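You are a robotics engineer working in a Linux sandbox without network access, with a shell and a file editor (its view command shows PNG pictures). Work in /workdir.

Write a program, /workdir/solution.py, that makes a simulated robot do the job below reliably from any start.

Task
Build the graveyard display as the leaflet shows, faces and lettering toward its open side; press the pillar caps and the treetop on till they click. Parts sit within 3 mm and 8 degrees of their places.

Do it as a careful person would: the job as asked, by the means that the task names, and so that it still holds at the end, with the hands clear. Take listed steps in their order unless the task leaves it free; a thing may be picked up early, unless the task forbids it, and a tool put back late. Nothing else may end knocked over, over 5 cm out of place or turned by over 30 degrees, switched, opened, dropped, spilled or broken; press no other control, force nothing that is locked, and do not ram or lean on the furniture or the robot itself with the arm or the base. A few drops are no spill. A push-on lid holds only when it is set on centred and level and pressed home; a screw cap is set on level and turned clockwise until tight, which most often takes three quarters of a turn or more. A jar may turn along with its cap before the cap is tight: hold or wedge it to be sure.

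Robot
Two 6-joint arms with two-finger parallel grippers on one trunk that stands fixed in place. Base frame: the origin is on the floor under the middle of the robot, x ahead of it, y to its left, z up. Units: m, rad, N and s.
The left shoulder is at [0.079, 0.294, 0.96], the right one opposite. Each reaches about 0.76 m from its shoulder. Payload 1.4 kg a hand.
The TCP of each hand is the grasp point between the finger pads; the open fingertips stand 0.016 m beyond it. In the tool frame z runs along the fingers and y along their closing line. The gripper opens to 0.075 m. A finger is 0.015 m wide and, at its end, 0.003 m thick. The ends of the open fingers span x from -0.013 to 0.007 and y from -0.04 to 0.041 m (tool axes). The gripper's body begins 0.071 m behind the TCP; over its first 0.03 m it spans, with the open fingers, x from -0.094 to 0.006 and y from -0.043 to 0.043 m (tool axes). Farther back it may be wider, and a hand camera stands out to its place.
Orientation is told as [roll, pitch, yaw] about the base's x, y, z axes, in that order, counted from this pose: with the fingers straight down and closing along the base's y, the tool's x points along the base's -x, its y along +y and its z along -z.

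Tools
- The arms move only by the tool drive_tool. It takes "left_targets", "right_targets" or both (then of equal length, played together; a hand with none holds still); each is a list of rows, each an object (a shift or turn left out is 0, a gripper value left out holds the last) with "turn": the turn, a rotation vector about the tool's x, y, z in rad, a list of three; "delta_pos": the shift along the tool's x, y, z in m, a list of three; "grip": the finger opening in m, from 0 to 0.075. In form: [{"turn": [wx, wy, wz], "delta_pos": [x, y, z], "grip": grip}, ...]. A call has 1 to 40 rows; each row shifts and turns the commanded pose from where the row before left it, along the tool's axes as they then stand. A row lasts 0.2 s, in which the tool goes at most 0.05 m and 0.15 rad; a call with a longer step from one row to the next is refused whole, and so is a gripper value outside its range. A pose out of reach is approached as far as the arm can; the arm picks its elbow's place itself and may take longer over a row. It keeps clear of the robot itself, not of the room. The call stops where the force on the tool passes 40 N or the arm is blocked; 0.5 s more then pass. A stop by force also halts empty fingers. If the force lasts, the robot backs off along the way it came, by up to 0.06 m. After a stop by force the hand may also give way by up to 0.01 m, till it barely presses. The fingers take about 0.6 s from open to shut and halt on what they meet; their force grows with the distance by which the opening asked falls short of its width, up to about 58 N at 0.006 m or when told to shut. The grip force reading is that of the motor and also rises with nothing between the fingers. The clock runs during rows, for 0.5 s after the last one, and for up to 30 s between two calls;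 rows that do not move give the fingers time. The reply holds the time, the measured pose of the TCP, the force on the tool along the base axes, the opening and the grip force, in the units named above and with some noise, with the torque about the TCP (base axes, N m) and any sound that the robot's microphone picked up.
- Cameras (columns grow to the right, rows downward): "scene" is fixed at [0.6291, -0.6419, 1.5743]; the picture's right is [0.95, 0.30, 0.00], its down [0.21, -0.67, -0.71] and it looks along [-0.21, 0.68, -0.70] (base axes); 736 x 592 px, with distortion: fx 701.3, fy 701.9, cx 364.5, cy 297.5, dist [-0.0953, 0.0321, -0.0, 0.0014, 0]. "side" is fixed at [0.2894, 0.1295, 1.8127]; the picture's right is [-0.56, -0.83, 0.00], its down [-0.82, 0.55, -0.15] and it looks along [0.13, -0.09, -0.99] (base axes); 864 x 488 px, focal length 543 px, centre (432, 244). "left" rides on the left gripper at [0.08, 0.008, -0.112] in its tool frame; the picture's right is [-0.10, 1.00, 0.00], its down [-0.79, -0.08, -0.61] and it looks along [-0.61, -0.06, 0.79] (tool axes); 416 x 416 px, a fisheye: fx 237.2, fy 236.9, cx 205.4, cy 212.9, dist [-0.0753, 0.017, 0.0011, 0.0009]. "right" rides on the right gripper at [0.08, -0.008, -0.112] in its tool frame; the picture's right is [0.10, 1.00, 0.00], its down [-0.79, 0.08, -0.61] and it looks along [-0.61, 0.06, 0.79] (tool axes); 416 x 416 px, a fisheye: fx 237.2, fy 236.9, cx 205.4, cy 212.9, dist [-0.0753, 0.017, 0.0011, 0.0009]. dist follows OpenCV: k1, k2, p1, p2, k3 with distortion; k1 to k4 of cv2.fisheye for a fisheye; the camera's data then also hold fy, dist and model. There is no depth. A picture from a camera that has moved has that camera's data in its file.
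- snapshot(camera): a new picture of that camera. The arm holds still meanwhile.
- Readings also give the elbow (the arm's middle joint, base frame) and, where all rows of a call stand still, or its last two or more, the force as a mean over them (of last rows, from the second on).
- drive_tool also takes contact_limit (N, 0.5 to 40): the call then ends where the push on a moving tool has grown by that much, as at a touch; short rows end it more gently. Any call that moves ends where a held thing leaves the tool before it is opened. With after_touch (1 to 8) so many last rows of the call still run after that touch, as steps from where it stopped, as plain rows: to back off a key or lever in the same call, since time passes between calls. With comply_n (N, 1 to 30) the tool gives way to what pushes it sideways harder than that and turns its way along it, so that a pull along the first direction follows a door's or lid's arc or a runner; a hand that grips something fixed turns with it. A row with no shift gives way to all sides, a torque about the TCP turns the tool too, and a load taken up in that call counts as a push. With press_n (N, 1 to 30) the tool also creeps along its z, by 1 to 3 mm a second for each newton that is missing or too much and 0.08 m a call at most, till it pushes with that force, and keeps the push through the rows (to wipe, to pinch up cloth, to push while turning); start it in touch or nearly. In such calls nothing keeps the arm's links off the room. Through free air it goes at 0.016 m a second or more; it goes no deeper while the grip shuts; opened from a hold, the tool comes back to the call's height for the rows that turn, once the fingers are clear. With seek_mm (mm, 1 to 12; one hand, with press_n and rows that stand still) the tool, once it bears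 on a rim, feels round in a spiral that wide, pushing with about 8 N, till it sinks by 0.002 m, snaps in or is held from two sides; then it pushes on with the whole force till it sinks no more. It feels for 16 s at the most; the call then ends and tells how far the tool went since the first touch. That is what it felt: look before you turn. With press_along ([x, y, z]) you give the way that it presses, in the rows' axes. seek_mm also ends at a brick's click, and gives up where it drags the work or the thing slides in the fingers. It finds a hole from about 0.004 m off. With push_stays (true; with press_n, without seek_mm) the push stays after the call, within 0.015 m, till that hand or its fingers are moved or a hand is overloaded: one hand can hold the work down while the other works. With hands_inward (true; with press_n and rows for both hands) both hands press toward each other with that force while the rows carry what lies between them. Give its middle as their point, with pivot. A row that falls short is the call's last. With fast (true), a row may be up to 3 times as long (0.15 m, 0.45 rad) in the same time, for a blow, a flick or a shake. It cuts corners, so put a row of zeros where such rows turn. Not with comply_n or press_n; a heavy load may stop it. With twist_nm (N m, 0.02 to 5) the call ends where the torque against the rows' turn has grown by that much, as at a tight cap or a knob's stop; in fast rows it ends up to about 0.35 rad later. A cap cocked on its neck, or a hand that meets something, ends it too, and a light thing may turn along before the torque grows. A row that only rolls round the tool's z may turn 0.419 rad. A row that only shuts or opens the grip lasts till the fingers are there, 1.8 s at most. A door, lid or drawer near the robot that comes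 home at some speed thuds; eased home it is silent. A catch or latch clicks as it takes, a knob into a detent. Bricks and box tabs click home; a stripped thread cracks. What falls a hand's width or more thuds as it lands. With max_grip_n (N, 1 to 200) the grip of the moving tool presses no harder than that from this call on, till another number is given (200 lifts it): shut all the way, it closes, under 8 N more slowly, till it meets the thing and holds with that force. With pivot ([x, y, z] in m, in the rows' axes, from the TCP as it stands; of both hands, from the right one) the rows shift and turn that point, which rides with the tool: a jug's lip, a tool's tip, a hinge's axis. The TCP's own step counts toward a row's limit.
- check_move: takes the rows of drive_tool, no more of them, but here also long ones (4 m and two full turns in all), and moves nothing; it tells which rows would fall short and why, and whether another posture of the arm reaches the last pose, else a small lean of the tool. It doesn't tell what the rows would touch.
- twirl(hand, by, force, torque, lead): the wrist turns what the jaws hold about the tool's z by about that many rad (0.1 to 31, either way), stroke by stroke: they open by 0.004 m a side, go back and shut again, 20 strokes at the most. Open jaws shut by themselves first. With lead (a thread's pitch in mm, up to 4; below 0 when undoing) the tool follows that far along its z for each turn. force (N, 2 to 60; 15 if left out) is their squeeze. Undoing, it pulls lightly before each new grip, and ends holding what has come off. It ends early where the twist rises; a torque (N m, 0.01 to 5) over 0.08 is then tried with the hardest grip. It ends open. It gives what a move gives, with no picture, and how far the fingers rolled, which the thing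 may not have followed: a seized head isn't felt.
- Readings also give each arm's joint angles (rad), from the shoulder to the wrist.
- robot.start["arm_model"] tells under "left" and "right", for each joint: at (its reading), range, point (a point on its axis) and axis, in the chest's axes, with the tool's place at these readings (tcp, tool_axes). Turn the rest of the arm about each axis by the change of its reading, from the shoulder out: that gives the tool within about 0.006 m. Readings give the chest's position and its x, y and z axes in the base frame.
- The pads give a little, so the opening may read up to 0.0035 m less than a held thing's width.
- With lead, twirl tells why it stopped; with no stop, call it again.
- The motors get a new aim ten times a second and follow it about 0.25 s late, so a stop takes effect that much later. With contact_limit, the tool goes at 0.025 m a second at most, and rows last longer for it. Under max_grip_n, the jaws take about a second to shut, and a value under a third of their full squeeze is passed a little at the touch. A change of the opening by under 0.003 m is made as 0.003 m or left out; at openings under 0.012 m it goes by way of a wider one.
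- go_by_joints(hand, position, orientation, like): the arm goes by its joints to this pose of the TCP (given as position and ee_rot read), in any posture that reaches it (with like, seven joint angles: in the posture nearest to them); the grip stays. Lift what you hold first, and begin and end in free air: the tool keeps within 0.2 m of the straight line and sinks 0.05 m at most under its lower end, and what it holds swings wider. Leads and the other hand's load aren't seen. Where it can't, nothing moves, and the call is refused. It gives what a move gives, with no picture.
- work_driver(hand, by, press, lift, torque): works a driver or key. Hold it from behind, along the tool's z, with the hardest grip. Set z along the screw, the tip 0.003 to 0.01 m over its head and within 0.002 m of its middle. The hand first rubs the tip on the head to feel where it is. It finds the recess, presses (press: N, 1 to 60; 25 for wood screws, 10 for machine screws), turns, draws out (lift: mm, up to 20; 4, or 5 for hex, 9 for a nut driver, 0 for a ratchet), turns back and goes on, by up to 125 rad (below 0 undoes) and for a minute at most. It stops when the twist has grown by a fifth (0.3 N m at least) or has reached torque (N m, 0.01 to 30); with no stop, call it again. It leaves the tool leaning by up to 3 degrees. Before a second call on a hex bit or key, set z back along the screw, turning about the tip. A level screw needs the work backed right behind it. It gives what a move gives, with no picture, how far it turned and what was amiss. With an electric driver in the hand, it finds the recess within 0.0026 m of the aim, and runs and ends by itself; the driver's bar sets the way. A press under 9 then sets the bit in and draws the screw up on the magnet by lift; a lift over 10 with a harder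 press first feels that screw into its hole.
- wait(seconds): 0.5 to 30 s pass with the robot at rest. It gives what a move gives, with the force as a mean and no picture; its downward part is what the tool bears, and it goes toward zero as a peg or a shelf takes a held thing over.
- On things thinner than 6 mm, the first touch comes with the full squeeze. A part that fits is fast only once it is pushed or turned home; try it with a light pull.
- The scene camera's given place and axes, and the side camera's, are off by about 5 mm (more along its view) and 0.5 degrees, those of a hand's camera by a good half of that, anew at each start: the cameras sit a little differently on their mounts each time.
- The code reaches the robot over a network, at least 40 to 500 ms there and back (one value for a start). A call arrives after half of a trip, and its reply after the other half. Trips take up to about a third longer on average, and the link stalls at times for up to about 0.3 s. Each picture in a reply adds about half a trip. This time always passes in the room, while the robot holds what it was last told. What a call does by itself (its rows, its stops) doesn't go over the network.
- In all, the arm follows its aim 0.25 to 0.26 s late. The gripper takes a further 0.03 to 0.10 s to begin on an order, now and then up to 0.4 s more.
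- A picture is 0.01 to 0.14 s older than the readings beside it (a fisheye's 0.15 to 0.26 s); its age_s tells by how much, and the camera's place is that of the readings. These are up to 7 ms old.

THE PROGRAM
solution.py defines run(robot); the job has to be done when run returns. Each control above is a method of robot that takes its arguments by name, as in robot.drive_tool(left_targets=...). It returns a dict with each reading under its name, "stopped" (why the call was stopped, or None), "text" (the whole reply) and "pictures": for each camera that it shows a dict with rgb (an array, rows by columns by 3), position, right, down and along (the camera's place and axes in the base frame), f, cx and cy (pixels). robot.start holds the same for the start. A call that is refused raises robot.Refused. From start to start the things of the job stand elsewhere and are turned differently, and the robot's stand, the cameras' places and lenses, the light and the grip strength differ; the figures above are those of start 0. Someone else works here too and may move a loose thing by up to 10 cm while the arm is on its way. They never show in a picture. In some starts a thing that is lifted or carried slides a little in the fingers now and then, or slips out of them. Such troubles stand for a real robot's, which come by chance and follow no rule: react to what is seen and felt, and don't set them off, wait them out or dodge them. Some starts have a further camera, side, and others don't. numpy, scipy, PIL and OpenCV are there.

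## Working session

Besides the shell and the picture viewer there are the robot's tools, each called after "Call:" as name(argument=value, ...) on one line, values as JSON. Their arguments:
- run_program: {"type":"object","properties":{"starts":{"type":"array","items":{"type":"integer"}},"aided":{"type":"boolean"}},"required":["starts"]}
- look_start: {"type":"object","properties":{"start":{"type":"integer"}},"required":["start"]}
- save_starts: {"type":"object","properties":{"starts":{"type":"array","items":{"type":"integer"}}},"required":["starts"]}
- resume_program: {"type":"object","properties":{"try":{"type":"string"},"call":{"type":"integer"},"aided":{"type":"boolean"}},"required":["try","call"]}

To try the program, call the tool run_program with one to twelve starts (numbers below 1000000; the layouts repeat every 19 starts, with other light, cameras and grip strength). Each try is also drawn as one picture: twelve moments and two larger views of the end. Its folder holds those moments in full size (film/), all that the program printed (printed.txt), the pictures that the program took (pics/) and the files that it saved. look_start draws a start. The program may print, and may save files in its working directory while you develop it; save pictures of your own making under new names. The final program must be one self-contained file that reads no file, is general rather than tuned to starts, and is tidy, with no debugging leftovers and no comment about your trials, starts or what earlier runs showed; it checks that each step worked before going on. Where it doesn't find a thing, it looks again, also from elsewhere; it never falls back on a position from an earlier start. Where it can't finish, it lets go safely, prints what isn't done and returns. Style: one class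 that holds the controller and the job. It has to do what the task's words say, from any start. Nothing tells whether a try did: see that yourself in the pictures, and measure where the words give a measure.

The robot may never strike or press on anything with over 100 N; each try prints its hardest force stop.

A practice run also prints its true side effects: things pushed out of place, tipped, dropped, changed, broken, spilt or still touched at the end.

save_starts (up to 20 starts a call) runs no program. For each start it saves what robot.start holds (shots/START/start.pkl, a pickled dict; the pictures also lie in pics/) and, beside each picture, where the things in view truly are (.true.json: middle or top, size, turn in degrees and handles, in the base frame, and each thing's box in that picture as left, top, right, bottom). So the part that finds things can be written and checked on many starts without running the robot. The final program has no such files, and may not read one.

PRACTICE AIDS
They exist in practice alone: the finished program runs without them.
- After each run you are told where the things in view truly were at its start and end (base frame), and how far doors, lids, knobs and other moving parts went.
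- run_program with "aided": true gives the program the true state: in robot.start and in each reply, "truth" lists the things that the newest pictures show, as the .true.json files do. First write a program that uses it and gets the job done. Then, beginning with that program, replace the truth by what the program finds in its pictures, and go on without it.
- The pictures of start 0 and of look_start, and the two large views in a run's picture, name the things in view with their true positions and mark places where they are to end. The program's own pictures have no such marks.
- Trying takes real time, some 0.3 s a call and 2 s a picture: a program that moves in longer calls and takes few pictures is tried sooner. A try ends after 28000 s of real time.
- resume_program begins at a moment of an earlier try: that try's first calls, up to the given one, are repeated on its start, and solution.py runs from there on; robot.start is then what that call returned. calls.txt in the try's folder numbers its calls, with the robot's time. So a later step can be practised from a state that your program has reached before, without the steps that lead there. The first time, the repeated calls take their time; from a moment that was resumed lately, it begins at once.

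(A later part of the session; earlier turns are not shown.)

```bash
cd /workdir && cat src/f_find.py
```

```text
    # ------------------------------------------------------------ finding things

    def survey(self):
        """Find the bench and everything on it, and learn the arms' flaws on the way."""
        for arm in self.arms:
            self.park(arm)
        views, need = [], None
        for arm in self.arms:
            views.append(self.overview(arm))
            self.find_leaflet(views)
            cells = self.ground(0.02)
            need = np.ones(len(cells))[:, None] * np.ones(len(SIDES)) if need is None else need
            views += islice(self.views_of(cells, need, [arm]), 7)
            self.find_leaflet(views)
            self.park(arm)
        for latest in (views, views[len(views) // 2:]):
            for thing, share in self.discover(latest, False):
                if thing.parent is None and share < 0.6:
                    self.lose(thing)
        if any(thing.lost for thing in self.parts):
            self.discover(views, True)
        self.surveyed = True

    def overview(self, arm):
        """A view from high up in which the plinth and the bench are recognised."""
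        for number, (bearing, tilt) in enumerate(((-40, 25), (-25, 35), (-55, 25), (-35, 10))):
            place = arm_root(arm.side)[:3, 3] + rot_z(arm.side * bearing * DEG) @ (0.32, 0, 0.02)
            self.travel(arm, pose(place, hand_turn(arm.side * (bearing + 15) * DEG, tilt * DEG)), WIDE, 3)
            view = self.snapshot(arm)
            if number == 0:
                self.study_hand(view)
            if self.watch_plinth(view) and (not self.rack.lost or self.find_bench(view)):
                return self.observe(view, False)
        raise RuntimeError("the plinth and the bench are not in sight")

    def overlooks_plinth(self, view):
        """Whether a view should show enough of the plinth to track it."""
        expect(view, self.scene(view, self.parts + [self.plinth]))
        return self.in_sight(view, self.plinth) > 1500 and view.pose[2, 3] > TABLE + LOW_VIEW

    def watch_plinth(self, view):
        """Track the plinth in a view or, if that is from high enough, look for it anew. Tells whether the view shows it."""
        if not self.plinth.lost:
            if not self.overlooks_plinth(view):
                return False
            self.loosen(self.plinth, (0.1, 0.1, 0, 0, 0, 0.05))
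            if self.track(view, self.plinth, (5, 5, 0, 0, 0, 3)):
                return True
        if view.pose[2, 3] < TABLE + HIGH_VIEW:
            return False
        dots, heading, self.plinth.lost = self.plinth.kind.dots, yaw_of(self.where(self.plinth)), True
        expect(view, self.scene(view, self.parts))
        grid = np.array([pose((x, y, TABLE)) for x in np.arange(0.24, 0.84, 0.03) for y in np.arange(-0.45, 0.5, 0.03)])
        starts = best_of([view], dots, grid, 1) @ FACE_SPINS[:18:6]
        place = best_of([view], dots, climb([view], dots, starts, sliding(25, 15), self.chance, 30), 1)
        starts = place @ FACE_SPINS[::18]
        if self.surveyed and self.plinth.searches < 3:
            starts = starts[[abs(wrap(yaw_of(start) - heading, 2 * np.pi)) <= np.pi / 4 for start in starts]]
        place = best_of([view], dots, climb([view], dots, starts, tumbling(4, 2), self.chance, 40), 1)[0]
        gain, covered, _ = support([view], dots, place[None])[:, 0]
        if gain < 0.35 * covered or covered < 2500:
            return False
        self.reset(self.plinth, None, pose((*place[:2, 3], TABLE), rot_z(yaw_of(place))), (25, 25, 0, 0, 0, 4))
        self.plinth.lost = not self.track(view, self.plinth, (5, 5, 0, 0, 0, 3))
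        self.plinth.searches *= self.plinth.lost
        return not self.plinth.lost

    def find_bench(self, view):
        """Find the table with its rack and stand, on which the plinth lies."""
        expect(view, self.scene(view))
        view.explained[:] = 0.5
        middle = self.where(self.plinth)[:3, 3]
        grid = np.array([pose(middle, rot_z(yaw * DEG)) @ pose((-x, -y, 0)) for yaw in range(-170, 0, 10)
                         for x in np.arange(0, 0.45, 0.03) for y in np.arange(-0.16, 0.06, 0.03)])
        places = climb([view], LANDMARKS, best_of([view], LANDMARKS, grid, 6), sliding(15, 4), self.chance, 24)
        place = best_of([view], LANDMARKS, places, 1)
        gain, covered, _ = support([view], LANDMARKS, place)[:, 0]
        self.note("bench", place[0, :3, 3] * 1e3, yaw_of(place[0]) / DEG, gain, covered)
        if gain < 0.1 * covered:
            return False
        self.reset(self.rack, None, place[0], (5, 5, 0, 0, 0, 1.5))
        self.reset(self.stand, None, place[0] @ STAND_ON_BENCH, (6, 6, 0, 0, 0, 2))
        return True

    def find_leaflet(self, views):
        self.recall(views, [self.leaflet])
        starts = self.where(self.rack) @ np.array([pose((x, 0.095, 0)) for x in (0.14, 0.22)])
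        places = climb(views, LEAFLET_FOOT, starts, sliding(20, 2), self.chance, 20, 10)
        self.reset(self.leaflet, None, best_of(views, LEAFLET_FOOT, places, 1)[0], (3, 3, 0, 0, 0, 1))

    def recall(self, views, without=()):
        """Bring earlier views up to date with what is known now."""
        for view in views:
            view.pose = self.where(self.rack) @ view.from_rack
            expect(view, self.scene(view, without))

    def observe(self, view, with_plinth=True):
        """Learn from a view what it tells of the known things."""
        if with_plinth:
            self.watch_plinth(view)
        for holder in (self.rack, self.stand):
            if not self.surveyed:
                self.adopt([view], self.seat_guesses([slot for slot in SLOTS if getattr(self, slot.base) is holder]))
            expect(view, self.scene(view, self.parts + [holder]))
            if self.in_sight(view, holder) > 1000:
                self.track(view, holder, (0, 0, 0, 0, 0, 0))
        self.notice_gaps(view)
        view.from_rack = self.relate(self.rack, view.arm.camera)[0]
        return view

    def ground(self, spacing):
        """A grid of points just above the table, the plinth, the rack and the stand."""
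        grid = np.stack(np.meshgrid(np.arange(-0.122, 0.56, spacing), np.arange(-0.245, 0.245, spacing), [0], indexing="ij"), -1)
        return self.grounded(apply(self.where(self.rack), grid.reshape(-1, 3))) + Z * GROUND_RISE

    def grounded(self, points):
        """The points of the table, the plinth, the rack or the stand that lie under these."""
        points = points * [1, 1, 0] + Z * TABLE
        for holder in (self.plinth, self.rack, self.stand):
            body, local = holder.shape.solids[0].corners, apply(inverse(self.where(holder)), points)
            points[np.all(np.abs(local[:, :2]) < body.max(0)[:2], 1) & (not holder.lost), 2] = TABLE + body[:, 2].max()
        return points

    def views_of(self, points, need, arms, near=0.22):
        """Yield views, each from where a camera sees most of the points from the sides that are still needed."""
        while True:
            options = [self.vantage(arm, points, need, near) for arm in arms]
            best = max(options, key=lambda option: option.worth * (1 if option.arm.parked else 1.3))
            if best.worth <= 0:
                return
            arm = best.arm
            need *= (1 - 0.85 * best.sights) * (1 - 0.4 * best.sights.max(1, keepdims=True))
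            self.park(self.other(arm))
            self.travel(arm, best.tool, None if arm.held else WIDE, 3)
            yield self.observe(self.snapshot(arm))

    def vantage(self, arm, points, need, near):
        """The best of many random poses for an arm's camera."""
        count, chance = 1500, self.chance
        aims = points[chance.choice(len(points), count, p=need.sum(1) / need.sum())]
        bearings = np.arctan2(*(aims - arm.root.place[:3, 3]).T[1::-1]) + chance.normal(0, 0.9, count)
        angles = np.c_[bearings, -chance.uniform(-0.3, 0.9, count), chance.normal(0, 0.25, count)]
        tools = np.tile(np.eye(4), (count, 1, 1))
        tools[:, :3, :3] = Rotation.from_euler("ZYX", angles).as_matrix() @ DOWNWARD
        rays = np.c_[chance.uniform(-0.5, 0.5, count), chance.uniform(-0.6, -0.1, count), np.ones(count)]
        rays *= (near * chance.uniform(0.7, 1.4, count) / np.linalg.norm(rays, axis=1))[:, None]
        tools[:, :3, 3] = aims - np.einsum("nij,nj->ni", tools[:, :3, :3], apply(arm.camera.place, rays))
        postures, strain = self.strain(arm, tools)
        lowest = TABLE + (0.095 if any(thing.lost for thing in self.things) else 0.04) + 0.05 * bool(arm.held)
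        kept = np.flatnonzero((strain < 1.2) & (tools[:, 2, 3] > lowest))[:150]
        if len(kept):
            kept = kept[self.room_for(arm, postures[kept], WIDE, self.obstacles([arm.held]), False, horizon=0.03) > 0.022]
        if not len(kept):
            return Record(arm=arm, worth=0)
        blank, heights = self.blank_view(arm, np.eye(4), WIDE), self.heights([arm.held])
        blank.nearness = np.where(blank.usable, draw(arm.lens, [blank.hand], (0, 0, arm.lens.width, arm.lens.height), False)[0][0], 1e3).ravel()
        best = Record(arm=arm, worth=0)
        for tool in tools[kept]:
            camera = tool @ arm.camera.place
            _, distances, clear = glimpse(blank, apply(inverse(camera), points).T)
            ways = (camera[:3, 3] - points) / distances[:, None]
            marks = points[:, None] + ways[:, None] * np.minimum(SIGHT_STEPS, distances[:, None])[..., None]
            clear &= np.all(heights[height_cells(marks)] < marks[..., 2], 1)
            sights = np.maximum(ways @ SIDES.T, 0) ** 3 * (clear * np.minimum(near / distances, 1) ** 2)[:, None]
            if np.sum(sights * need) > best.worth:
                best = Record(arm=arm, worth=np.sum(sights * need), tool=tool, sights=sights)
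        return best

    def heights(self, without):
        """A map of how high the known things stand."""
        heights = np.zeros((HEIGHT_CELLS, HEIGHT_CELLS))
        for thing in self.things:
            if not thing.lost and thing not in without:
                points = apply(self.where(thing), thing.kind.points)
                np.maximum.at(heights, height_cells(points), points[:, 2])
        return heights

    def odd_sites(self, views, thorough):
        """Points of the ground over which the views show something that is not known: the middles of such spots, or all."""
        ground, totals = self.ground(0.003), 0
        points = np.vstack([ground, ground + Z * 0.025]) if thorough else ground
        for view in views:
            panels = [Record(shape=thing.kind.bulk, place=inverse(view.pose) @ self.where(thing))
                      for thing in self.parts if thing.kind.name == "fence" and not thing.lost]
            barred = maximum_filter(draw(view.lens, panels, (0, 0, view.lens.width, view.lens.height), False)[1][0], 5).ravel()
            pixels, distances, clear = glimpse(view, apply(inverse(view.pose), points).T)
            vague = (barred[pixels] > 0) | (view.explained[pixels] == 0.75)
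            weights = clear / np.maximum(distances, 0.2) ** 3
            totals = totals + weights * np.where(vague, [[0], [0.15]], [1 - view.explained[pixels], np.ones(len(points))])
        odd = (totals[0] > (0.6 if thorough else 0.8) * (totals[1] + 3)).reshape(1 + thorough, GROUND_COLUMNS, -1).any(0)
        odd = blurred(odd.astype(np.float32), 2.0)
        if not thorough:
            return thinned(ground[((odd == maximum_filter(odd, 5)) & (odd > 0.45)).ravel()], 0.008) - Z * GROUND_RISE
        ground, odd = ground.reshape(*odd.shape, 3)[::2, ::2].reshape(-1, 3), maximum_filter(odd, 5)[::2, ::2].ravel()
        return ground[[k for k in np.argsort(-odd)[:250] if odd[k] > 0.4]] - Z * GROUND_RISE

    def missing(self, kind):
        return [thing for thing in self.parts if thing.kind is kind and thing.lost]

    def seat_guesses(self, seats):
        """Guesses that lost parts stand in those of the seats that are free."""
        guesses = []
        for seat in seats:
            base, kind = getattr(self, seat.base), seat.kind
            if self.missing(kind) and not base.lost and not self.occupant(seat) and all(name in self.seated for name in seat.on):
                spins = FACE_SPINS[::3] if kind.name in ("doll", "treetop") else FACE_SPINS[:1]
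                guesses += [Record(kind=kind, place=self.seat_pose(seat) @ spin, weight=1.15, base=base,
                                   spreads=(0.4, 0.4, 1, 1.5, 1.5, 8 if len(spins) > 1 else 1)) for spin in spins]
        return guesses

    def occupant(self, seat):
        """The part that stands in or just over a seat, if any."""
        middle = apply(self.where(getattr(self, seat.base)), seat.place[:3, 3])
        for thing in self.parts:
            place = self.where(thing)
            if (thing.kind is seat.kind and not thing.lost and thing.parent not in self.arms
                    and norm((place[:3, 3] - middle) * [1, 1, 0.4]) < 0.008 and lean_of(place) < 30 * DEG):
                return thing
        return None

    def site_guesses(self, views, kind, sites, ups):
        """Guesses that a part of this kind rests at one of the sites with one of these sides up (None for any)."""
        guesses, wanted = [], 4 + 3 * len(self.missing(kind))
        holders = self.obstacles([thing for thing in self.parts if thing not in self.seated.values()])
        paper = [make_obstacle(self.leaflet.shape, self.where(self.leaflet), 0.012 if kind.name == "ghost" else -0.005)]
        for up in ups:
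            upright = up is kind.rests[0]
            if up is None:
                turns = Rotation.random(150, random_state=self.chance).as_matrix()
            else:
                turns = [rot_z(yaw * DEG) @ turn(least_turn(up, Z)) for yaw in np.arange(0, 360 / (kind.turns if upright else 1), 22.5)]
            places = np.array([pose(site) for site in sites])[:, None] @ np.array([resting(kind.shape, r, 0, 0, 0) for r in turns])
            gains, covered, _ = support(views, kind.dots, places.reshape(-1, 4, 4)).reshape(3, len(sites), -1)
            scores = np.maximum(gains, 0) ** 2 / (covered + 1)
            chosen = [k for k in np.argsort(-scores.max(1))[:wanted] if scores[k].max() > 0]
            if chosen:
                size = max(4, 0.2 * kind.shape.radius / MM)
                starts = places[chosen, scores[chosen].argmax(1)]
                ends = (climb(views, kind.dots, starts, tumbling(size, 14), self.chance, 40, 14) if up is None
                        else climb(views, kind.dots, starts, sliding(size, 12), self.chance))
                spreads = (3, 3, 3, 10, 10, 10) if up is None else (2, 2, 0.1, 0.1, 0.1, 6) if upright else (2, 2, 1, 6, 6, 6)
                ends = ends[(clearance(carried(ends, kind.shape.middle[None]), np.zeros(1), holders) > -2 * MM)
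                            & (clearance(carried(ends, kind.points), np.zeros(len(kind.points)), paper) > 0)]
                guesses += [Record(kind=kind, place=place, weight=0.7 if up is None else 1 if up is kind.usual else 0.8, base=None,
                                   spreads=spreads) for place in ends]
        return guesses

    def discover(self, views, thorough, any_way=False):
        """Give the lost parts the poses that account best for what the known scene leaves unexplained.

        A quick search thinks only of parts that rest as they usually do."""
        self.recall(views)
        if not self.surveyed:
            self.adopt(views, self.seat_guesses(SLOTS))
        sites, guesses = self.odd_sites(views, thorough), self.seat_guesses(SEATS + SLOTS * self.surveyed)
        for kind in KINDS.values():
            if self.missing(kind) and len(sites):
                guesses += self.site_guesses(views, kind, sites, kind.rests + [None] * any_way if thorough else [kind.usual])
        found = self.adopt(views, guesses)
        if found and thorough and any(thing.lost for thing in self.parts):
            found += self.discover(views, thorough, any_way)
        return found

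    def adopt(self, views, guesses):
        """Accept the guesses that hold up, the best first. Gives the parts found, and how plainly each shows."""
        accepted = []
        for guess in guesses:
            guess.rated, guess.score = -1, np.inf
        while guesses:
            guess = guesses.pop(int(np.argmax([guess.score for guess in guesses])))
            kind, middle = guess.kind, apply(guess.place, guess.kind.shape.middle)
            if not self.missing(kind) or sum(other is kind and norm(middle - point) < 0.008 for other, point in self.mirages) > 1:
                continue
            if guess.rated < len(accepted):
                tables = [support([view], kind.dots, JITTERS @ guess.place) for view in views]
                guess.totals = sum(table[:, table[0].argmax()] for table in tables)
                guess.rated, guess.score = len(accepted), guess.weight * guess.totals[0]
                gain, covered, alike = guess.totals
                stocked = guess.base in (self.rack, self.stand) and not self.surveyed
                needed = 150 - min(covered, 130) if stocked else kind.vivid * max(120, 0.2 * covered)
                guesses += [guess] * bool(gain > needed and alike > 0.45 * covered)
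                continue
            if guess.base is None:
                guess.place = best_turned(views, kind, guess.place, self.chance)
            thing = min(self.missing(kind), key=lambda thing: norm(self.where(thing)[:3, 3] - middle))
            self.reset(thing, guess.base, inverse(self.where(guess.base)) @ guess.place, guess.spreads)
            thing.faced, thing.sized = not kind.face, guess.base is not None or not self.surveyed and guess.weight == 1
            self.note("found", thing, guess.totals)
            accepted.append((thing, guess.totals[0] / guess.totals[1] / kind.vivid))
            for view in views:
                expect(view, [Record(shape=kind.shape, place=inverse(view.pose) @ guess.place)], False)
                self.read_face(view, thing)
        return accepted

    def search(self, thing):
        """Look for a lost thing: first near where it was, then, and after failures with it, all over the bench."""
        thing.searches += 1
        cells, effort = self.ground(0.02), min(thing.searches + thing.failures // 3, 4)
        distances = np.linalg.norm(cells[:, :2] - self.where(thing)[:2, 3], axis=1)
        need = np.exp(-0.5 * (distances / (0.06 * effort ** 1.5)) ** 2)[:, None] * np.ones(len(SIDES)) + 1e-4
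        views = []
        for view in islice(self.views_of(cells, need, self.arms), 1 + 2 * effort):
            views.append(view)
            if not thing.lost:
                break
        if not self.plinth.lost:
            self.discover(views, True, thing.searches > 1)

    def attitudes(self, views, thing):
        """Guesses at how a part may lie on its spot: on each of its sides and turned every way, or as it was first seen."""
        kind, place = thing.kind, self.where(thing)
        middle = apply(place, kind.shape.middle)
        spot, guesses = self.grounded(middle[None])[0], []
        for up in kind.rests:
            upright = up is kind.rests[0]
            turns = [rot_z(yaw * DEG) @ turn(least_turn(up, Z)) for yaw in np.arange(0, 360 / (kind.turns if upright else 1), 24)]
            places = climb(views, kind.dots, np.array([resting(kind.shape, r, *spot) for r in turns]), sliding(3, 5), self.chance, 12, 5)
            guesses += [Record(place=place, cost=0, spreads=(2, 2, 1.5, 1, 1, 10) if upright else (2, 2, 1.5, 8, 8, 10)) for place in places]
        gains, covered, _ = support(views, kind.dots, np.array([guess.place for guess in guesses]))
        guesses = [guesses[k] for k in np.argsort(-gains) if gains[k] > gains.max() - 0.3 * covered.mean()]
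        spins = [turned_about(place, middle, place[:3, :3] @ axis * np.pi) for axis in (0 * X, X, Y, Z)]
        return guesses + [Record(place=place, cost=ODD_ATTITUDE, spreads=(2, 2, 2, 10, 10, 10)) for place in spins]

    def size_up(self, thing):
        """Find how a part lies: look at it from near by, and keep the guess whose drawing fits all these views best."""
        self.busy, kind, views = thing, thing.kind, []
        aim = apply(self.where(thing), kind.shape.middle) + Z * 0.012
        for view in islice(self.views_of(aim[None], np.ones((1, len(SIDES))), self.arms, 0.13 + kind.shape.radius), 3):
            views += [view] * (not thing.lost and not self.screened(view, thing))
        thing.sized = True
        if thing.lost or not views:
            return
        self.recall(views, [thing])
        guesses = self.attitudes(views, thing)
        for guess in guesses:
            guess.spread = about_middle(kind.shape, guess.place, guess.spreads)
        for view in views:
            turning, starts = both(view.pose[:3, :3]), [inverse(view.pose) @ guess.place for guess in guesses]
            priors = [(start, np.linalg.inv(turning.T @ guess.spread @ turning)) for start, guess in zip(starts, guesses)]
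            for guess, body in zip(guesses, self.contest(view, thing, priors, [1.5, 1, 1, 0.5, 0, 0])):
                step, firmness = difference(body.place, body.prior[0]), body.prior[1]
                guess.cost += body.misfit + step @ firmness @ step
                guess.place = view.pose @ body.place
                guess.spread = (turning @ np.linalg.inv(firmness + body.evidence.information) @ turning.T
                                + about_middle(kind.shape, guess.place, (1, 1, 1, 1, 1, 1)))
        best = min(guesses, key=lambda guess: guess.cost)
        self.note("sized", thing, guesses, views)
        upright, middle = lean_of(best.place) < 6 * DEG, apply(best.place, kind.shape.middle)
        if upright:
            best.place = resting(kind.shape, rot_z(yaw_of(best.place)), *self.grounded(middle[None])[0])
        self.reset(thing, None, best.place, (1.5, 1.5, 0.1, 0.1, 0.1, 5) if upright else (1.5, 1.5, 1, 4, 4, 4), middle)
        thing.faced, thing.signs = not kind.face, 0 * thing.signs
        for view in views:
            expect(view, self.scene(view))
            self.read_face(view, thing)

    def read_face(self, view, thing):
        """Gather what a view tells of where a thing's face is."""
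        thing.signs += np.max([face_evidence(view, thing.kind, shifted(self.where(thing), Z * rise) @ FACE_SPINS)
                               for rise in (-2 * MM, 0, 2 * MM)], 0)

    @staticmethod
    def face_spins(thing):
        """The numbers of the spins at which a thing's face may be, given its outline."""
        return np.arange(0, len(FACE_SPINS), 1 if thing.kind.name == "ghost" else len(FACE_SPINS) // 2)

    def faces_elsewhere(self, thing):
        """Whether the views speak plainly for a thing's face being well away from where its model has it."""
        options = self.face_spins(thing)
        near = np.abs(wrap(options, len(FACE_SPINS))) <= 2
        return thing.signs[options[~near]].max() > max(thing.signs[options[near]].max(), 0) + 0.3

    def inspect(self, thing):
        """Look at a thing from several sides, turning its model's face to where it most likely is, until that is plain."""
        middle, options = apply(self.where(thing), thing.shape.middle), self.face_spins(thing)
        need = 0.4 + np.maximum(-SIDES @ self.where(thing)[:3, 1], 0)[None]
        for view in islice(self.views_of((middle + Z * 0.02)[None], need, self.arms, 0.17), 4):
            if self.screened(view, thing):
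                continue
            before = self.where(thing)
            self.find_again(view, thing, (6, 6, 0.3, 0.5, 0.5, 10))
            if len(options) > 2:
                thing.signs = np.roll(thing.signs, -round(yaw_of(inverse(before) @ self.where(thing)) / (5 * DEG)))
            expect(view, self.scene(view))
            self.read_face(view, thing)
            best = options[blurred(np.tile(thing.signs, 3)[None], 1.0)[0, len(FACE_SPINS) + options].argmax()]
            thing.place, thing.signs = thing.place @ FACE_SPINS[best], np.roll(thing.signs, -best)
            rivals = thing.signs[options[np.abs(wrap(options, len(FACE_SPINS))) > 9]]
            self.note("signs", thing.kind.name, best * 5, thing.signs[0], rivals.max())
            if thing.signs[0] > rivals.max() + 0.35 and (len(options) == 2 or thing.signs[0] > 0.3):
                self.loosen(thing, (0.3, 0.3, 0, 0, 0, 6))
                thing.faced = self.track(view, thing, (2, 2, 0.3, 0.5, 0.5, 10))
                self.note("faced", thing.kind.name, yaw_of(self.where(thing)) / DEG)
                return

    def find_again(self, view, thing, slack):
        """Track a thing that the view must show, unless something is in the way."""
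        if thing.lost or not (self.screened(view, thing) or self.track(view, thing, slack)):
            self.mirages.append((thing.kind, apply(self.where(thing), thing.shape.middle)))
            self.lose(thing)
            raise RuntimeError(f"the {thing.kind.name} is not where it was")
```

```bash
cd /workdir && cat src/h_handle.py
```

```text
    # ------------------------------------------------------------ handling

    def travel(self, arm, tool, gap=None, rest=0):
        """Bring the tool to a pose by a clear route, setting the fingers on the way."""
        goal = solve_arm(arm.side, inverse(arm.root.place) @ tool)[0]
        for strictness in (0.75, 0.6, 0.45, 0.3):
            postures = self.route(arm, goal, arm.gap if gap is None else gap, strictness)
            if postures is not None:
                break
        else:
            raise RuntimeError("no clear route")
        path, before = [], arm.angles
        for posture in postures[1:]:
            q = posture - arm.flaws[6:12]
            q = posture - flaw_table(arm.side, q, np.sign(q - before)) @ arm.flaws
            rows = int(np.max(np.abs(q - before) / [0.05, 0.06, 0.07, 0.1, 0.1, 0.1])) + 2
            path += [before + (q - before) * (0.5 - 0.5 * np.cos(np.pi * k / rows)) for k in range(1, rows + 1)]
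            before = q
        arm.parked = False
        self.follow(arm, path, rest, **({} if gap is None else {"grip": gap}))
        if norm(self.where(arm)[:3, 3] - tool[:3, 3]) > 0.025:
            raise RuntimeError("the arm did not get through")

    def park(self, arm):
        if not arm.parked:
            self.travel(arm, pose((0.28, 0.45 * arm.side, 0.98), hand_turn(0, 15 * DEG)))
            arm.parked = True

    def retreat(self, arm):
        """Draw the hand up out of whatever stands on the table."""
        if not arm.held and self.where(arm)[2, 3] < TABLE + 0.08:
            self.glide(arm, self.where(arm) @ pose(-Z * 0.025), 3)
        rise = TABLE + 0.11 + 0.03 * bool(arm.held) - self.where(arm)[2, 3]
        tools = np.array([shifted(self.where(arm), Z * share * rise) for share in (1, 0.75, 0.5, 0.25)])
        fitting = np.isfinite(self.strain(arm, tools)[1])
        if rise > 0.005 and fitting.any():
            self.glide(arm, tools[fitting.argmax()], 5)

    def check_room(self, arm, tool, gap, without):
        """Make sure that the arm can take this pose as things are known to stand now."""
        postures, strain = self.strain(arm, tool[None])
        if not np.isfinite(strain[0]) or self.room_for(arm, postures, gap, self.obstacles(without))[0] < -1.5 * MM:
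            raise RuntimeError("there is no room for the hand")

    def widest(self, thing, move):
        """The widest useful opening with which the fingers get to a thing."""
        postures = self.strain(move.arm, self.stance(thing) @ move.grasp @ np.array([pose(-Z * back) for back in (0, 0.015, 0.03)]))[0]
        obstacles = self.obstacles([thing])
        room = self.room_for(move.arm, postures, move.opening, obstacles).min()
        for extra in (10 * MM, 6 * MM, 3 * MM):
            if self.room_for(move.arm, postures, move.opening + extra, obstacles).min() > min(room - 0.2 * MM, (OPENING + extra) / 2):
                return min(move.opening + extra, WIDE)
        return move.opening

    def approach(self, arm, tool):
        """Bring the tool to a pose along its fingers, anew if it lands beside it. Tells whether it got there."""
        trim, back = np.zeros(3), -STAND_OFF * tool[:3, 2]
        for allowed in (2 * MM, 2.5 * MM, 3.2 * MM, 4.5 * MM):
            self.land(arm, shifted(tool, -trim), apply(tool, FINGERTIPS), back)
            error = (self.where(arm) - tool)[:3, 3]
            self.note("landed", difference(self.where(arm), tool), arm)
            if norm(error) < allowed:
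                return True
            if norm(error) > 7 * MM:
                break
            trim += 0.4 * error
        self.glide(arm, shifted(tool, back), 4)
        return False

    def reach(self, thing, move):
        """Bring the fingers to a thing, after a last look at it."""
        arm, gap = move.arm, move.opening and self.widest(thing, move)
        self.park(self.other(arm))
        self.travel(arm, self.stance(thing) @ move.grasp @ pose(-Z * STAND_OFF), gap or None, 3)
        if not gap:
            self.set_grip(arm, 0, max_grip_n=200)
            if arm.gap > 1.5 * MM:
                self.set_grip(arm, 30 * MM)
                raise RuntimeError("the fingers have shut on something")
        view = self.snapshot(arm)
        if thing is self.plinth or thing.parent is self.plinth:
            self.need_plinth(view)
        if thing is not self.plinth:
            self.loosen(thing, (0.5, 0.5, 0, 2 * (thing.parent is self.rack), 0, 1))
            self.find_again(view, thing, (6, 6, 2, 3, 3, 10))
        self.notice_gaps(view)
        tool = self.stance(thing) @ move.grasp
        self.check_room(arm, tool, gap, [thing, None if gap else self.seated.get("trunk")])
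        if not self.approach(arm, tool):
            self.shake(thing)
            raise RuntimeError(f"the fingers do not get to the {thing.kind.name}")

    def shake(self, thing):
        """Allow that the fingers have pushed a thing aside or askew."""
        self.loosen(thing, (3, 3, 0, 0, 0, 3) if thing is self.plinth else (3, 3, 0.5, 5, 5, 6))

    def pinch(self, thing, move):
        arm = move.arm
        self.reach(thing, move)
        if thing.kind.name != "fence":
            self.set_grip(arm, 0, max_grip_n=12 if move.leaning else 200)
        elif move.leaning and abs(move.grasp[1, 2]) > np.sin(SLOT_LEAN):
            self.pinch_softly(arm, move.opening)
        else:
            if move.width > 10 * MM:
                self.glide(arm, self.where(arm) @ pose(Z * 3 * MM), 2, 1, free=False)
            self.set_grip(arm, 0, max_grip_n=200)
        self.note("grip", arm, move)
        excess = (12 if move.leaning and thing.kind.name != "trunk" else 4) * MM
        if arm.squeeze < 3 or not max(move.width - 4.5 * MM, 1.2 * MM) < arm.gap < move.width + excess:
            self.release(arm, move.opening)
            self.shake(thing)
            raise RuntimeError(f"the fingers did not get the {thing.kind.name}")

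    def pinch_softly(self, arm, opening):
        """Shut the fingers on a slanting panel just so far that they will still hold it once it lies flat between them."""
        for _ in range(4):
            self.set_grip(arm, SOFT_PINCH, max_grip_n=200)
            self.note("soft", arm.gap * 1e3, arm.squeeze)
            if arm.squeeze < HARD_SQUEEZE:
                return
            self.set_grip(arm, opening)
        self.set_grip(arm, 0)

    def take(self, thing, move):
        """Pinch a thing as the move says and lift it. A slanting pinch stays light until the thing is out of its slot."""
        arm = move.arm
        self.pinch(thing, move)
        start, across = self.where(arm), (self.stance(thing) @ move.held)[:3, 1]
        self.unseat(thing)
        self.attach(thing, arm)
        held = thing.place @ move.held
        middle = apply(held, move.spot)
        thing.place = shifted(turned_about(thing.place, middle, least_turn(held[:3, 1], Y)), -Y * middle[1])
        settled = thing.slot.start + np.array([1, 3, 5])
        self.covariance[settled] = self.covariance[:, settled] = 0
        arm.held, arm.pinch, thing.setbacks = thing, middle * [1, 0, 1], 0
        askew = 5 if move.leaning and thing.kind.name != "fence" else 0.7
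        self.loosen(thing, (1.5, 0.25, 2.5, askew, 4, askew) if move.leaning else (0.3, 0.25, 0.3, 0.7, 1, 0.7), arm.pinch)
        if move.leaning:
            if thing.kind.name != "fence":
                self.glide(arm, shifted(start, Z * 16 * MM), 5, 1, free=False)
            self.draw_out(arm, start, across * (across @ start[:3, 2]) * (thing.kind.name == "fence"), move.width)
        self.glide(arm, shifted(start, Z * move.lift), 5, 3)
        self.track_held(self.snapshot(arm))

    def draw_out(self, arm, start, slant, width):
        """Pull ever harder on a thing that a slanting pinch may jam in its slot, until it is free. Then hold it fast.

        Part way out, the pull is eased and the hand lets the thing lean into line with the fingers, so that it does not spring."""
        aim, force, level = start, 2.5, 0
        for _ in range(32):
            risen = (self.where(arm) - start)[2, 3]
            if risen > (13 if arm.gap < width + 0.5 * MM else 28) * MM or force > 12:
                break
            if risen > level + 4.5 * MM and arm.gap > width:
                aim, force, level = shifted(start, -0.035 * slant * (1 - 0.14 / max(norm(slant), 0.14))), 2, risen
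            self.press(arm, self.readings_for(arm, shifted(aim, Z * risen)), force * (Z + 0.5 * slant * (force > 2)),
                       apply(self.where(arm), arm.pinch))
            self.note("pull", force, arm.gap * 1e3, arm.squeeze, difference(self.where(arm), start) / UNITS)
            force += 0.7
        self.send(arm, [arm.command] * 5, grip=0, max_grip_n=200)

    def release(self, arm, gap):
        """Let go and draw the hand back along its fingers."""
        if arm.held:
            self.attach(arm.held, None)
            arm.held = None
        if gap:
            self.set_grip(arm, gap)
        self.glide(arm, self.where(arm) @ pose(-Z * STAND_OFF), 4, 3)

    def track_held(self, view):
        """Find how the held thing lies in the fingers now. A panel that is held by its faces stays in the plane of the pads."""
        arm, thing = view.arm, view.arm.held
        if arm.gap < 1.2 * MM:
            self.drop(arm)
        by_faces = thing.kind.name == "fence" and arm.gap < 10 * MM
        play = np.where(IN_PLANE | (not by_faces), 1, 0.15)
        self.loosen(thing, play * (0.15, 0.03, 0.15, 0.1, 0.3, 0.1), arm.pinch)
        if self.screened(view, thing):
            return
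        if by_faces:
            self.find_swing(view)
        for slack in ((1, 0.1, 3, 0.5, 4, 0.5), (4, 0.5, 5, 3, 20, 3)):
            if self.track(view, thing, play * slack, arm.pinch):
                return
        if not self.screened(view, thing, 0.8):
            raise RuntimeError(f"the {thing.kind.name} is not held as it should be")

    def find_swing(self, view):
        """Find by how much a held panel has turned in the pinch. Seen edge-on, it shows too little for one fit to follow."""
        arm, thing, angles, known = view.arm, view.arm.held, np.arange(-40, 41, 4), self.covariance.copy()
        self.loosen(thing, (1.5, 0.1, 1.5, 0.3, 3, 0.3), arm.pinch)
        firmness, self.covariance = np.linalg.inv(self.foresee(arm.camera, thing)[1]), known
        starts = [inverse(arm.camera.place) @ turned_about(thing.place, arm.pinch, Y * angle * DEG) for angle in angles]
        bodies = self.contest(view, thing, [(start, firmness) for start in starts], [1, 1, 0.5, 0, 0])
        misfits = np.array([body.misfit for body in bodies])
        best = np.argmin(misfits + np.where(angles, 30 + np.abs(angles), 0))
        self.note("swing", angles[np.argmin(misfits)], angles[best], float(misfits[angles == 0][0] - misfits.min()))
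        if angles[best]:
            thing.place = nudged(thing.place, difference(arm.camera.place @ bodies[best].place, thing.place) * IN_PLANE)
            slide = 0.5 + 0.06 * abs(angles[best])
            self.loosen(thing, (slide, 0.03, slide, 0.1, 2, 0.1), arm.pinch)

    def put_down(self, thing, move):
        """Set the held thing on the table."""
        arm = move.arm
        goal = move.tool @ inverse(move.held)
        self.travel(arm, shifted(goal, Z * 0.03) @ inverse(thing.place), rest=3)
        view = self.snapshot(arm)
        self.loosen(thing, (0.15, 0.03, 0.15, 0.1, 0.3, 0.1), arm.pinch)
        self.track(view, thing, (1, 0.1, 3, 0.5, 4, 0.5), arm.pinch)
        self.glide(arm, shifted(goal, -Z * 0.5 * MM) @ inverse(thing.place), 6, 1, free=False)
        self.release(arm, move.width + OPENING)
        if lean_of(thing.place) < (thing.kind.rights + 8) * DEG:
            middle = apply(thing.place, thing.shape.middle)
            upright = turn(least_turn(thing.place[:3, 2], Z)) @ thing.place[:3, :3]
            self.reset(thing, None, resting(thing.shape, upright, *middle[:2]), (2, 2, 0.1, 0.1, 0.1, 3))
        else:
            self.loosen(thing, (1.5, 1.5, 1, 3, 3, 4))
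        self.find_again(self.snapshot(arm), thing, (6, 6, 1, 5, 5, 10))

    def seat_pose(self, seat):
        """Where a seat truly is, given how the parts that carry it stand."""
        place = self.where(getattr(self, seat.base)) @ seat.place
        tops = [apply(self.where(self.seated[name]), (0, 0, 0.06)) for name in seat.on if name in self.seated]
        if tops and len(tops) == len(seat.on):
            place[:2, 3] = np.mean(tops, 0)[:2]
        if len(tops) == 2:
            place[:3, :3] = rot_z(np.arctan2(*(tops[1] - tops[0])[1::-1]))
        return place

    def need_plinth(self, view):
        """Track the plinth in a view and tell whether it shows there. If it has been moved, all plans are void."""
        before = self.where(self.plinth)
        seen = self.watch_plinth(view)
        if self.plinth.lost or norm(self.where(self.plinth)[:3, 3] - before[:3, 3]) > 0.012:
            raise RuntimeError("the plinth is not where it was")
        return seen

    def sight_seat(self, arm, seat, first):
        """Look at the held thing and at what is to carry it. The first look must show the place; a later one may be too low."""
        view = self.snapshot(arm)
        seen = self.need_plinth(view) if seat.base == "plinth" else self.track(view, getattr(self, seat.base), np.zeros(6))
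        self.track_held(view)
        for name in seat.on:
            self.loosen(self.seated[name], (0.1, 0.1, 0, 0.15, 0.15, 0.3))
            if self.track(view, self.seated[name], (0.3, 0.3, 0.3, 1, 1, 2)):
                seen = True
            else:
                self.doubtful |= self.in_plain_sight(view, self.seated[name])
        if not seen and seat.base == "plinth" and (first or self.overlooks_plinth(view)):
            self.doubtful = True
            raise RuntimeError(f"the {seat.name}'s place is not in sight")

    def likely_gap(self, thing, seat, misses):
        """The shift from the seat that is most likely to fit, given the tool poses that did not."""
        base = getattr(self, seat.base)
        slope = both(self.where(base)[:3, :3]) @ self.relate(base, thing)[1]
        spread = (slope @ self.covariance @ slope.T)[:2, :2]
        grid = np.stack(np.meshgrid(*[np.arange(-24, 25) * 0.25 * MM] * 2), -1)
        belief = 0
        for share, wider in ((0.7, spread + np.eye(2) * (0.35 * MM) ** 2), (0.3, 6 * spread + np.eye(2) * (0.8 * MM) ** 2)):
            belief += share / np.sqrt(np.linalg.det(wider)) * np.exp(-0.5 * np.sum(grid @ np.linalg.inv(wider) * grid, -1))
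        middle, ruled_out = self.seat_pose(seat)[:2, 3], (0.5 + 0.03 * len(misses)) * MM
        for miss in misses:
            tried = (self.where(base) @ miss @ thing.place)[:2, 3] - middle
            belief *= 1 - 0.6 * np.exp(-0.5 * np.sum((grid - tried) ** 2, -1) / ruled_out ** 2)
        return np.r_[grid.reshape(-1, 2)[blurred(belief, 2.5).argmax()], 0]

    def insert(self, thing, seat, move):
        """Lower the held thing into its seat. Where it meets the rim, lift it and try again."""
        arm, base = move.arm, getattr(self, seat.base)
        spin = pose(rotation=self.seat_pose(seat)[:3, :3].T @ (move.tool @ inverse(move.held))[:3, :3])

        def tool(height, aside=np.zeros(3)):
            return shifted(self.seat_pose(seat) @ spin, aside + Z * height) @ inverse(thing.place)

        def offset():
            return self.where(thing)[:3, 3] - self.seat_pose(seat)[:3, 3]

        def lower(height, rows, rest=1):
            self.glide(arm, shifted(aim, Z * (height - offset()[2] + (self.where(arm) - aim)[2, 3])), rows, rest, free=False)

        def sink():
            """Go down by stages for as long as the thing follows and does not just slide or turn in the fingers."""
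            while True:
                before = offset()[2]
                lower(max(before - 13 * MM, -4 * MM), 4, 2)
                if not 2 * MM < offset()[2] < before - 9 * MM:
                    self.track_held(self.snapshot(arm))
                    if not 2 * MM < offset()[2] < before - 5 * MM or lean_of(self.where(thing)) > 5 * DEG:
                        break
            if len(seat.on) == 2 and 2.5 * MM < offset()[2] < 16 * MM:
                self.note("down", offset(), aside, seat, arm)
                self.click(arm, arm.pinch, apply(self.where(arm), arm.pinch), 14)
                self.track_held(self.snapshot(arm))
            self.note("down", offset(), aside, seat, arm)
            if seat.clicks and offset()[2] < -2 * MM:
                self.doubtful = True
                raise RuntimeError(f"the {seat.name} has met nothing to carry it")
            return (offset()[2] < 5 * MM or seat.clicks) and norm(offset()[:2]) < 5 * MM and lean_of(self.where(thing)) < 12 * DEG

        rim = seat.depth
        sighting_height = TABLE + LOW_VIEW + 8 * MM - (tool(0) @ arm.camera.place)[2, 3]
        self.travel(arm, tool(max(rim + HOVER, sighting_height)), rest=3)
        self.sight_seat(arm, seat, True)
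        self.check_room(arm, tool(0), move.width, [thing])
        trim, gain, misses = np.zeros(3), 0.8, []
        for attempt in range(18):
            looking = attempt % 6 == 0
            height = rim + (7 if looking else 0.5) * MM
            aside = self.likely_gap(thing, seat, misses)
            aim = tool(height, aside - trim)
            self.land(arm, aim, self.seat_pose(seat)[:3, 3] + Z * height, Z * 12 * MM, 3 if looking else 1)
            error = (offset() - aside - Z * height) * [1, 1, looking]
            self.note("hover", offset(), aside, seat, arm)
            trim, gain = trim + gain * error, max(0.3, gain / (1 + gain))
            if looking:
                self.sight_seat(arm, seat, False)
            elif norm(error) < 1.8 * MM:
                misses.append(self.relate(base, arm)[0])
                lower(max(rim - 7 * MM, -2 * MM), 4)
                misses.append(self.relate(base, arm)[0])
                self.note("try", offset(), aside, seat, arm)
                if seat.kind.name == "cap":
                    thing.fast = offset()[2] < rim - 1.5 * MM and self.click(arm, thing.place[:3, 3], self.where(thing)[:3, 3])
                    if thing.fast:
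                        return
                elif offset()[2] < rim - 3 * MM:
                    if sink():
                        return
                    lower(rim + 3 * MM, 3)
                    self.check_room(arm, tool(0), move.width, [thing])
                elif len(misses) <= 2:
                    touching = self.relate(base, thing)[0]
                    touching[2, 3] += rim - 0.7 * MM - offset()[2]
                    self.fuse([sighting(base, thing, touching, np.diag([0, 0, (0.7 * MM) ** -2, 0, 0, 0]))])
        self.glide(arm, tool(rim + HOVER), 3)
        self.balks.append((seat.name, tool(0)[:3, :3]))
        thing.setbacks, self.doubtful = thing.setbacks + 1, self.doubtful or bool(seat.on)
        raise RuntimeError(f"the {thing.kind.name} does not go in")

    def click(self, arm, tip, over, hardest=34):
        """Press down ever harder with a point of the tool, keeping it over a point, for as long as something resists.

        Tells whether something clicked."""
        start = shifted(self.where(arm), (over - apply(self.where(arm), tip)) * [1, 1, 0])
        point, trim, heard = apply(start, tip), np.zeros(3), self.clicks
        for force in range(6, hardest + 1, 4):
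            drift = apply(self.where(arm), tip) - point
            if norm(drift) > (8 + 0.2 * force) * MM:
                break
            trim -= 0.6 * drift * [1, 1, 0]
            reply = self.press(arm, self.readings_for(arm, shifted(start, trim + drift * Z)), -Z * force, point)
            self.note("press", force, (apply(self.where(arm), tip) - point) / MM, arm.force, reply["stopped"], self.clicks - heard)
            if self.clicks > heard or reply["stopped"]:
                break
        self.press(arm, arm.angles, np.zeros(3), point)
        return self.clicks > heard

    def place(self, thing, seat, move):
        """Put the held thing into a seat, let go and see how it stands."""
        arm, base = move.arm, getattr(self, seat.base)
        self.insert(thing, seat, move)
        self.release(arm, move.width + OPENING)
        loose = seat.clicks and not thing.fast
        place = inverse(self.where(base)) @ pose(self.seat_pose(seat)[:3, 3] + Z * 3 * MM * loose, rot_z(yaw_of(thing.place)))
        self.reset(thing, base, place, (0.7, 0.7, 2, 2, 2, 3) if loose else (0.3, 0.3, 0.3, 1, 1, 2))
        view = self.snapshot(arm)
        self.watch_plinth(view)
        expected, known = thing.place, self.covariance.copy()
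        if not (self.track(view, thing, (3, 3, 5, 6, 6, 6)) and self.sits(thing, seat)):
            thing.place, self.covariance, self.doubtful = expected, known, True
        self.note("placed", thing, seat, not self.doubtful)
        if seat.base == "plinth":
            self.seated[seat.name] = thing

    def sits(self, thing, seat):
        """Whether a part is in its seat; one that is yet to be pressed on may still stand higher."""
        place, goal = self.where(thing), self.seat_pose(seat)
        step = (place[:3, 3] - goal[:3, 3]) / MM
        spin = wrap(yaw_of(place) - yaw_of(goal), 2 * np.pi / thing.kind.turns)
        if seat.clicks:
            return thing.fast or norm(step[:2]) < 3 and step[2] < 7
        return (thing.faced and norm(step[:2]) < 2.8 and -7 < step[2] < 2.5 and lean_of(place) < 7 * DEG
                and (thing.kind.turns == ROUND or abs(spin) < (5 if thing.kind.name in ("doll", "ghost") else 10) * DEG))

    def carry(self, things, goals=None, seat=None):
        """Make the next move toward bringing one of the things to a goal pose, or out of the way."""
        self.busy = things[0]
        move = self.plan(things, goals, seat)
        if not move and self.busy.failures and self.busy.parent not in self.arms:
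            move = self.make_room(things, goals, seat)
        if not move and self.busy.parent in self.arms:
            move = self.any_way_down(self.busy)
        if not move:
            for thing in things:
                lying = thing.parent is None and lean_of(thing.place) > 45 * DEG
                if lying and (thing.kind.name == "fence" or thing.failures > 1 and not self.plan([thing])):
                    return self.rake(thing)
            raise RuntimeError(f"no way to move the {self.busy.kind.name}")
        thing = self.busy = move.thing
        self.note("plan", thing, seat.name if seat else "aside " + thing.kind.name, move)
        self.park(self.other(move.arm))
        if not move.arm.held:
            self.take(thing, move)
            slip = difference(inverse(thing.place), move.held)
            if norm(slip[:3]) > 6 * MM or norm(slip[3:]) > 8 * DEG:
                return
        if move.seat:
            self.place(thing, move.seat, move)
        else:
            self.put_down(thing, move)

    def rake(self, thing):
        """Slide a lying part that the fingers cannot pinch where it is, and look for it anew."""
        self.busy, move = thing, self.raking(thing)
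        if not move:
            raise RuntimeError(f"the {thing.kind.name} is out of reach")
        self.note("rake", move.arm.name, move.cost, move.shift * 1e3, apply(move.grasp, FINGERTIPS) * 1e3)
        self.reach(thing, move)
        arm, start = move.arm, shifted(self.where(thing) @ move.grasp, -Z * 8 * MM)
        self.glide(arm, start, 3, 1, free=False)
        self.note("raked", difference(self.where(arm), start) / UNITS, arm.force)
        self.glide(arm, shifted(start, move.shift), 10, 1, free=False)
        self.note("raked", difference(self.where(arm), start) / UNITS, arm.force)
        thing.place = shifted(thing.place, move.shift)
        self.glide(arm, shifted(self.where(arm), Z * 20 * MM - 0.1 * move.shift), 3)
        self.lose(thing)
        self.retreat(arm)

    def press_treetop(self, seat):
        """Press the treetop on with the shut fingers in its fork, holding the trunk upright."""
        tree = self.busy = self.seated[seat.name]
        options, obstacles = [], self.obstacles([tree, self.seated["trunk"]])
        for arm in self.arms:
            tools = self.where(tree) @ FORK_PRESSES
            postures, strain = self.strain(arm, np.array([tools, tools @ pose(-Z * STAND_OFF)]))
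            costs = strain.max(0) + np.where(self.room_for(arm, postures[0], 0, obstacles) > 2 * MM, 0, np.inf)
            costs += 0.4 * (np.arange(len(tools)) > 1) + self.chance.exponential(0.3 * tree.failures, len(tools))
            options += [Record(arm=arm, grasp=grasp, opening=0, cost=cost) for grasp, cost in zip(FORK_PRESSES, costs)]
        move = min(options, key=lambda move: move.cost)
        if not np.isfinite(move.cost):
            raise RuntimeError("the treetop is out of reach")
        self.note("fork", move.arm.name, move.cost)
        self.reach(tree, move)
        home = pose((self.where(self.plinth) @ seat.place)[:3, 3], rot_z(yaw_of(self.where(tree))))
        tree.fast |= self.click(move.arm, FINGERTIPS, apply(home, FORK), 10 if tree.fast else 34)
        self.release(move.arm, 0)
        self.reset(tree, self.plinth, inverse(self.where(self.plinth)) @ home, (1.5, 1.5, 0.5 if tree.fast else 2.5, 2, 2, 3))
        view = self.snapshot(move.arm)
        self.watch_plinth(view)
        if not self.track(view, tree, (6, 6, 2, 6, 6, 8)) and not tree.fast:
            self.lose(tree)
        self.note("placed", tree, seat, tree.fast)
        if not self.done(seat):
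            self.doubtful = True
            raise RuntimeError("the treetop is not on yet")
```

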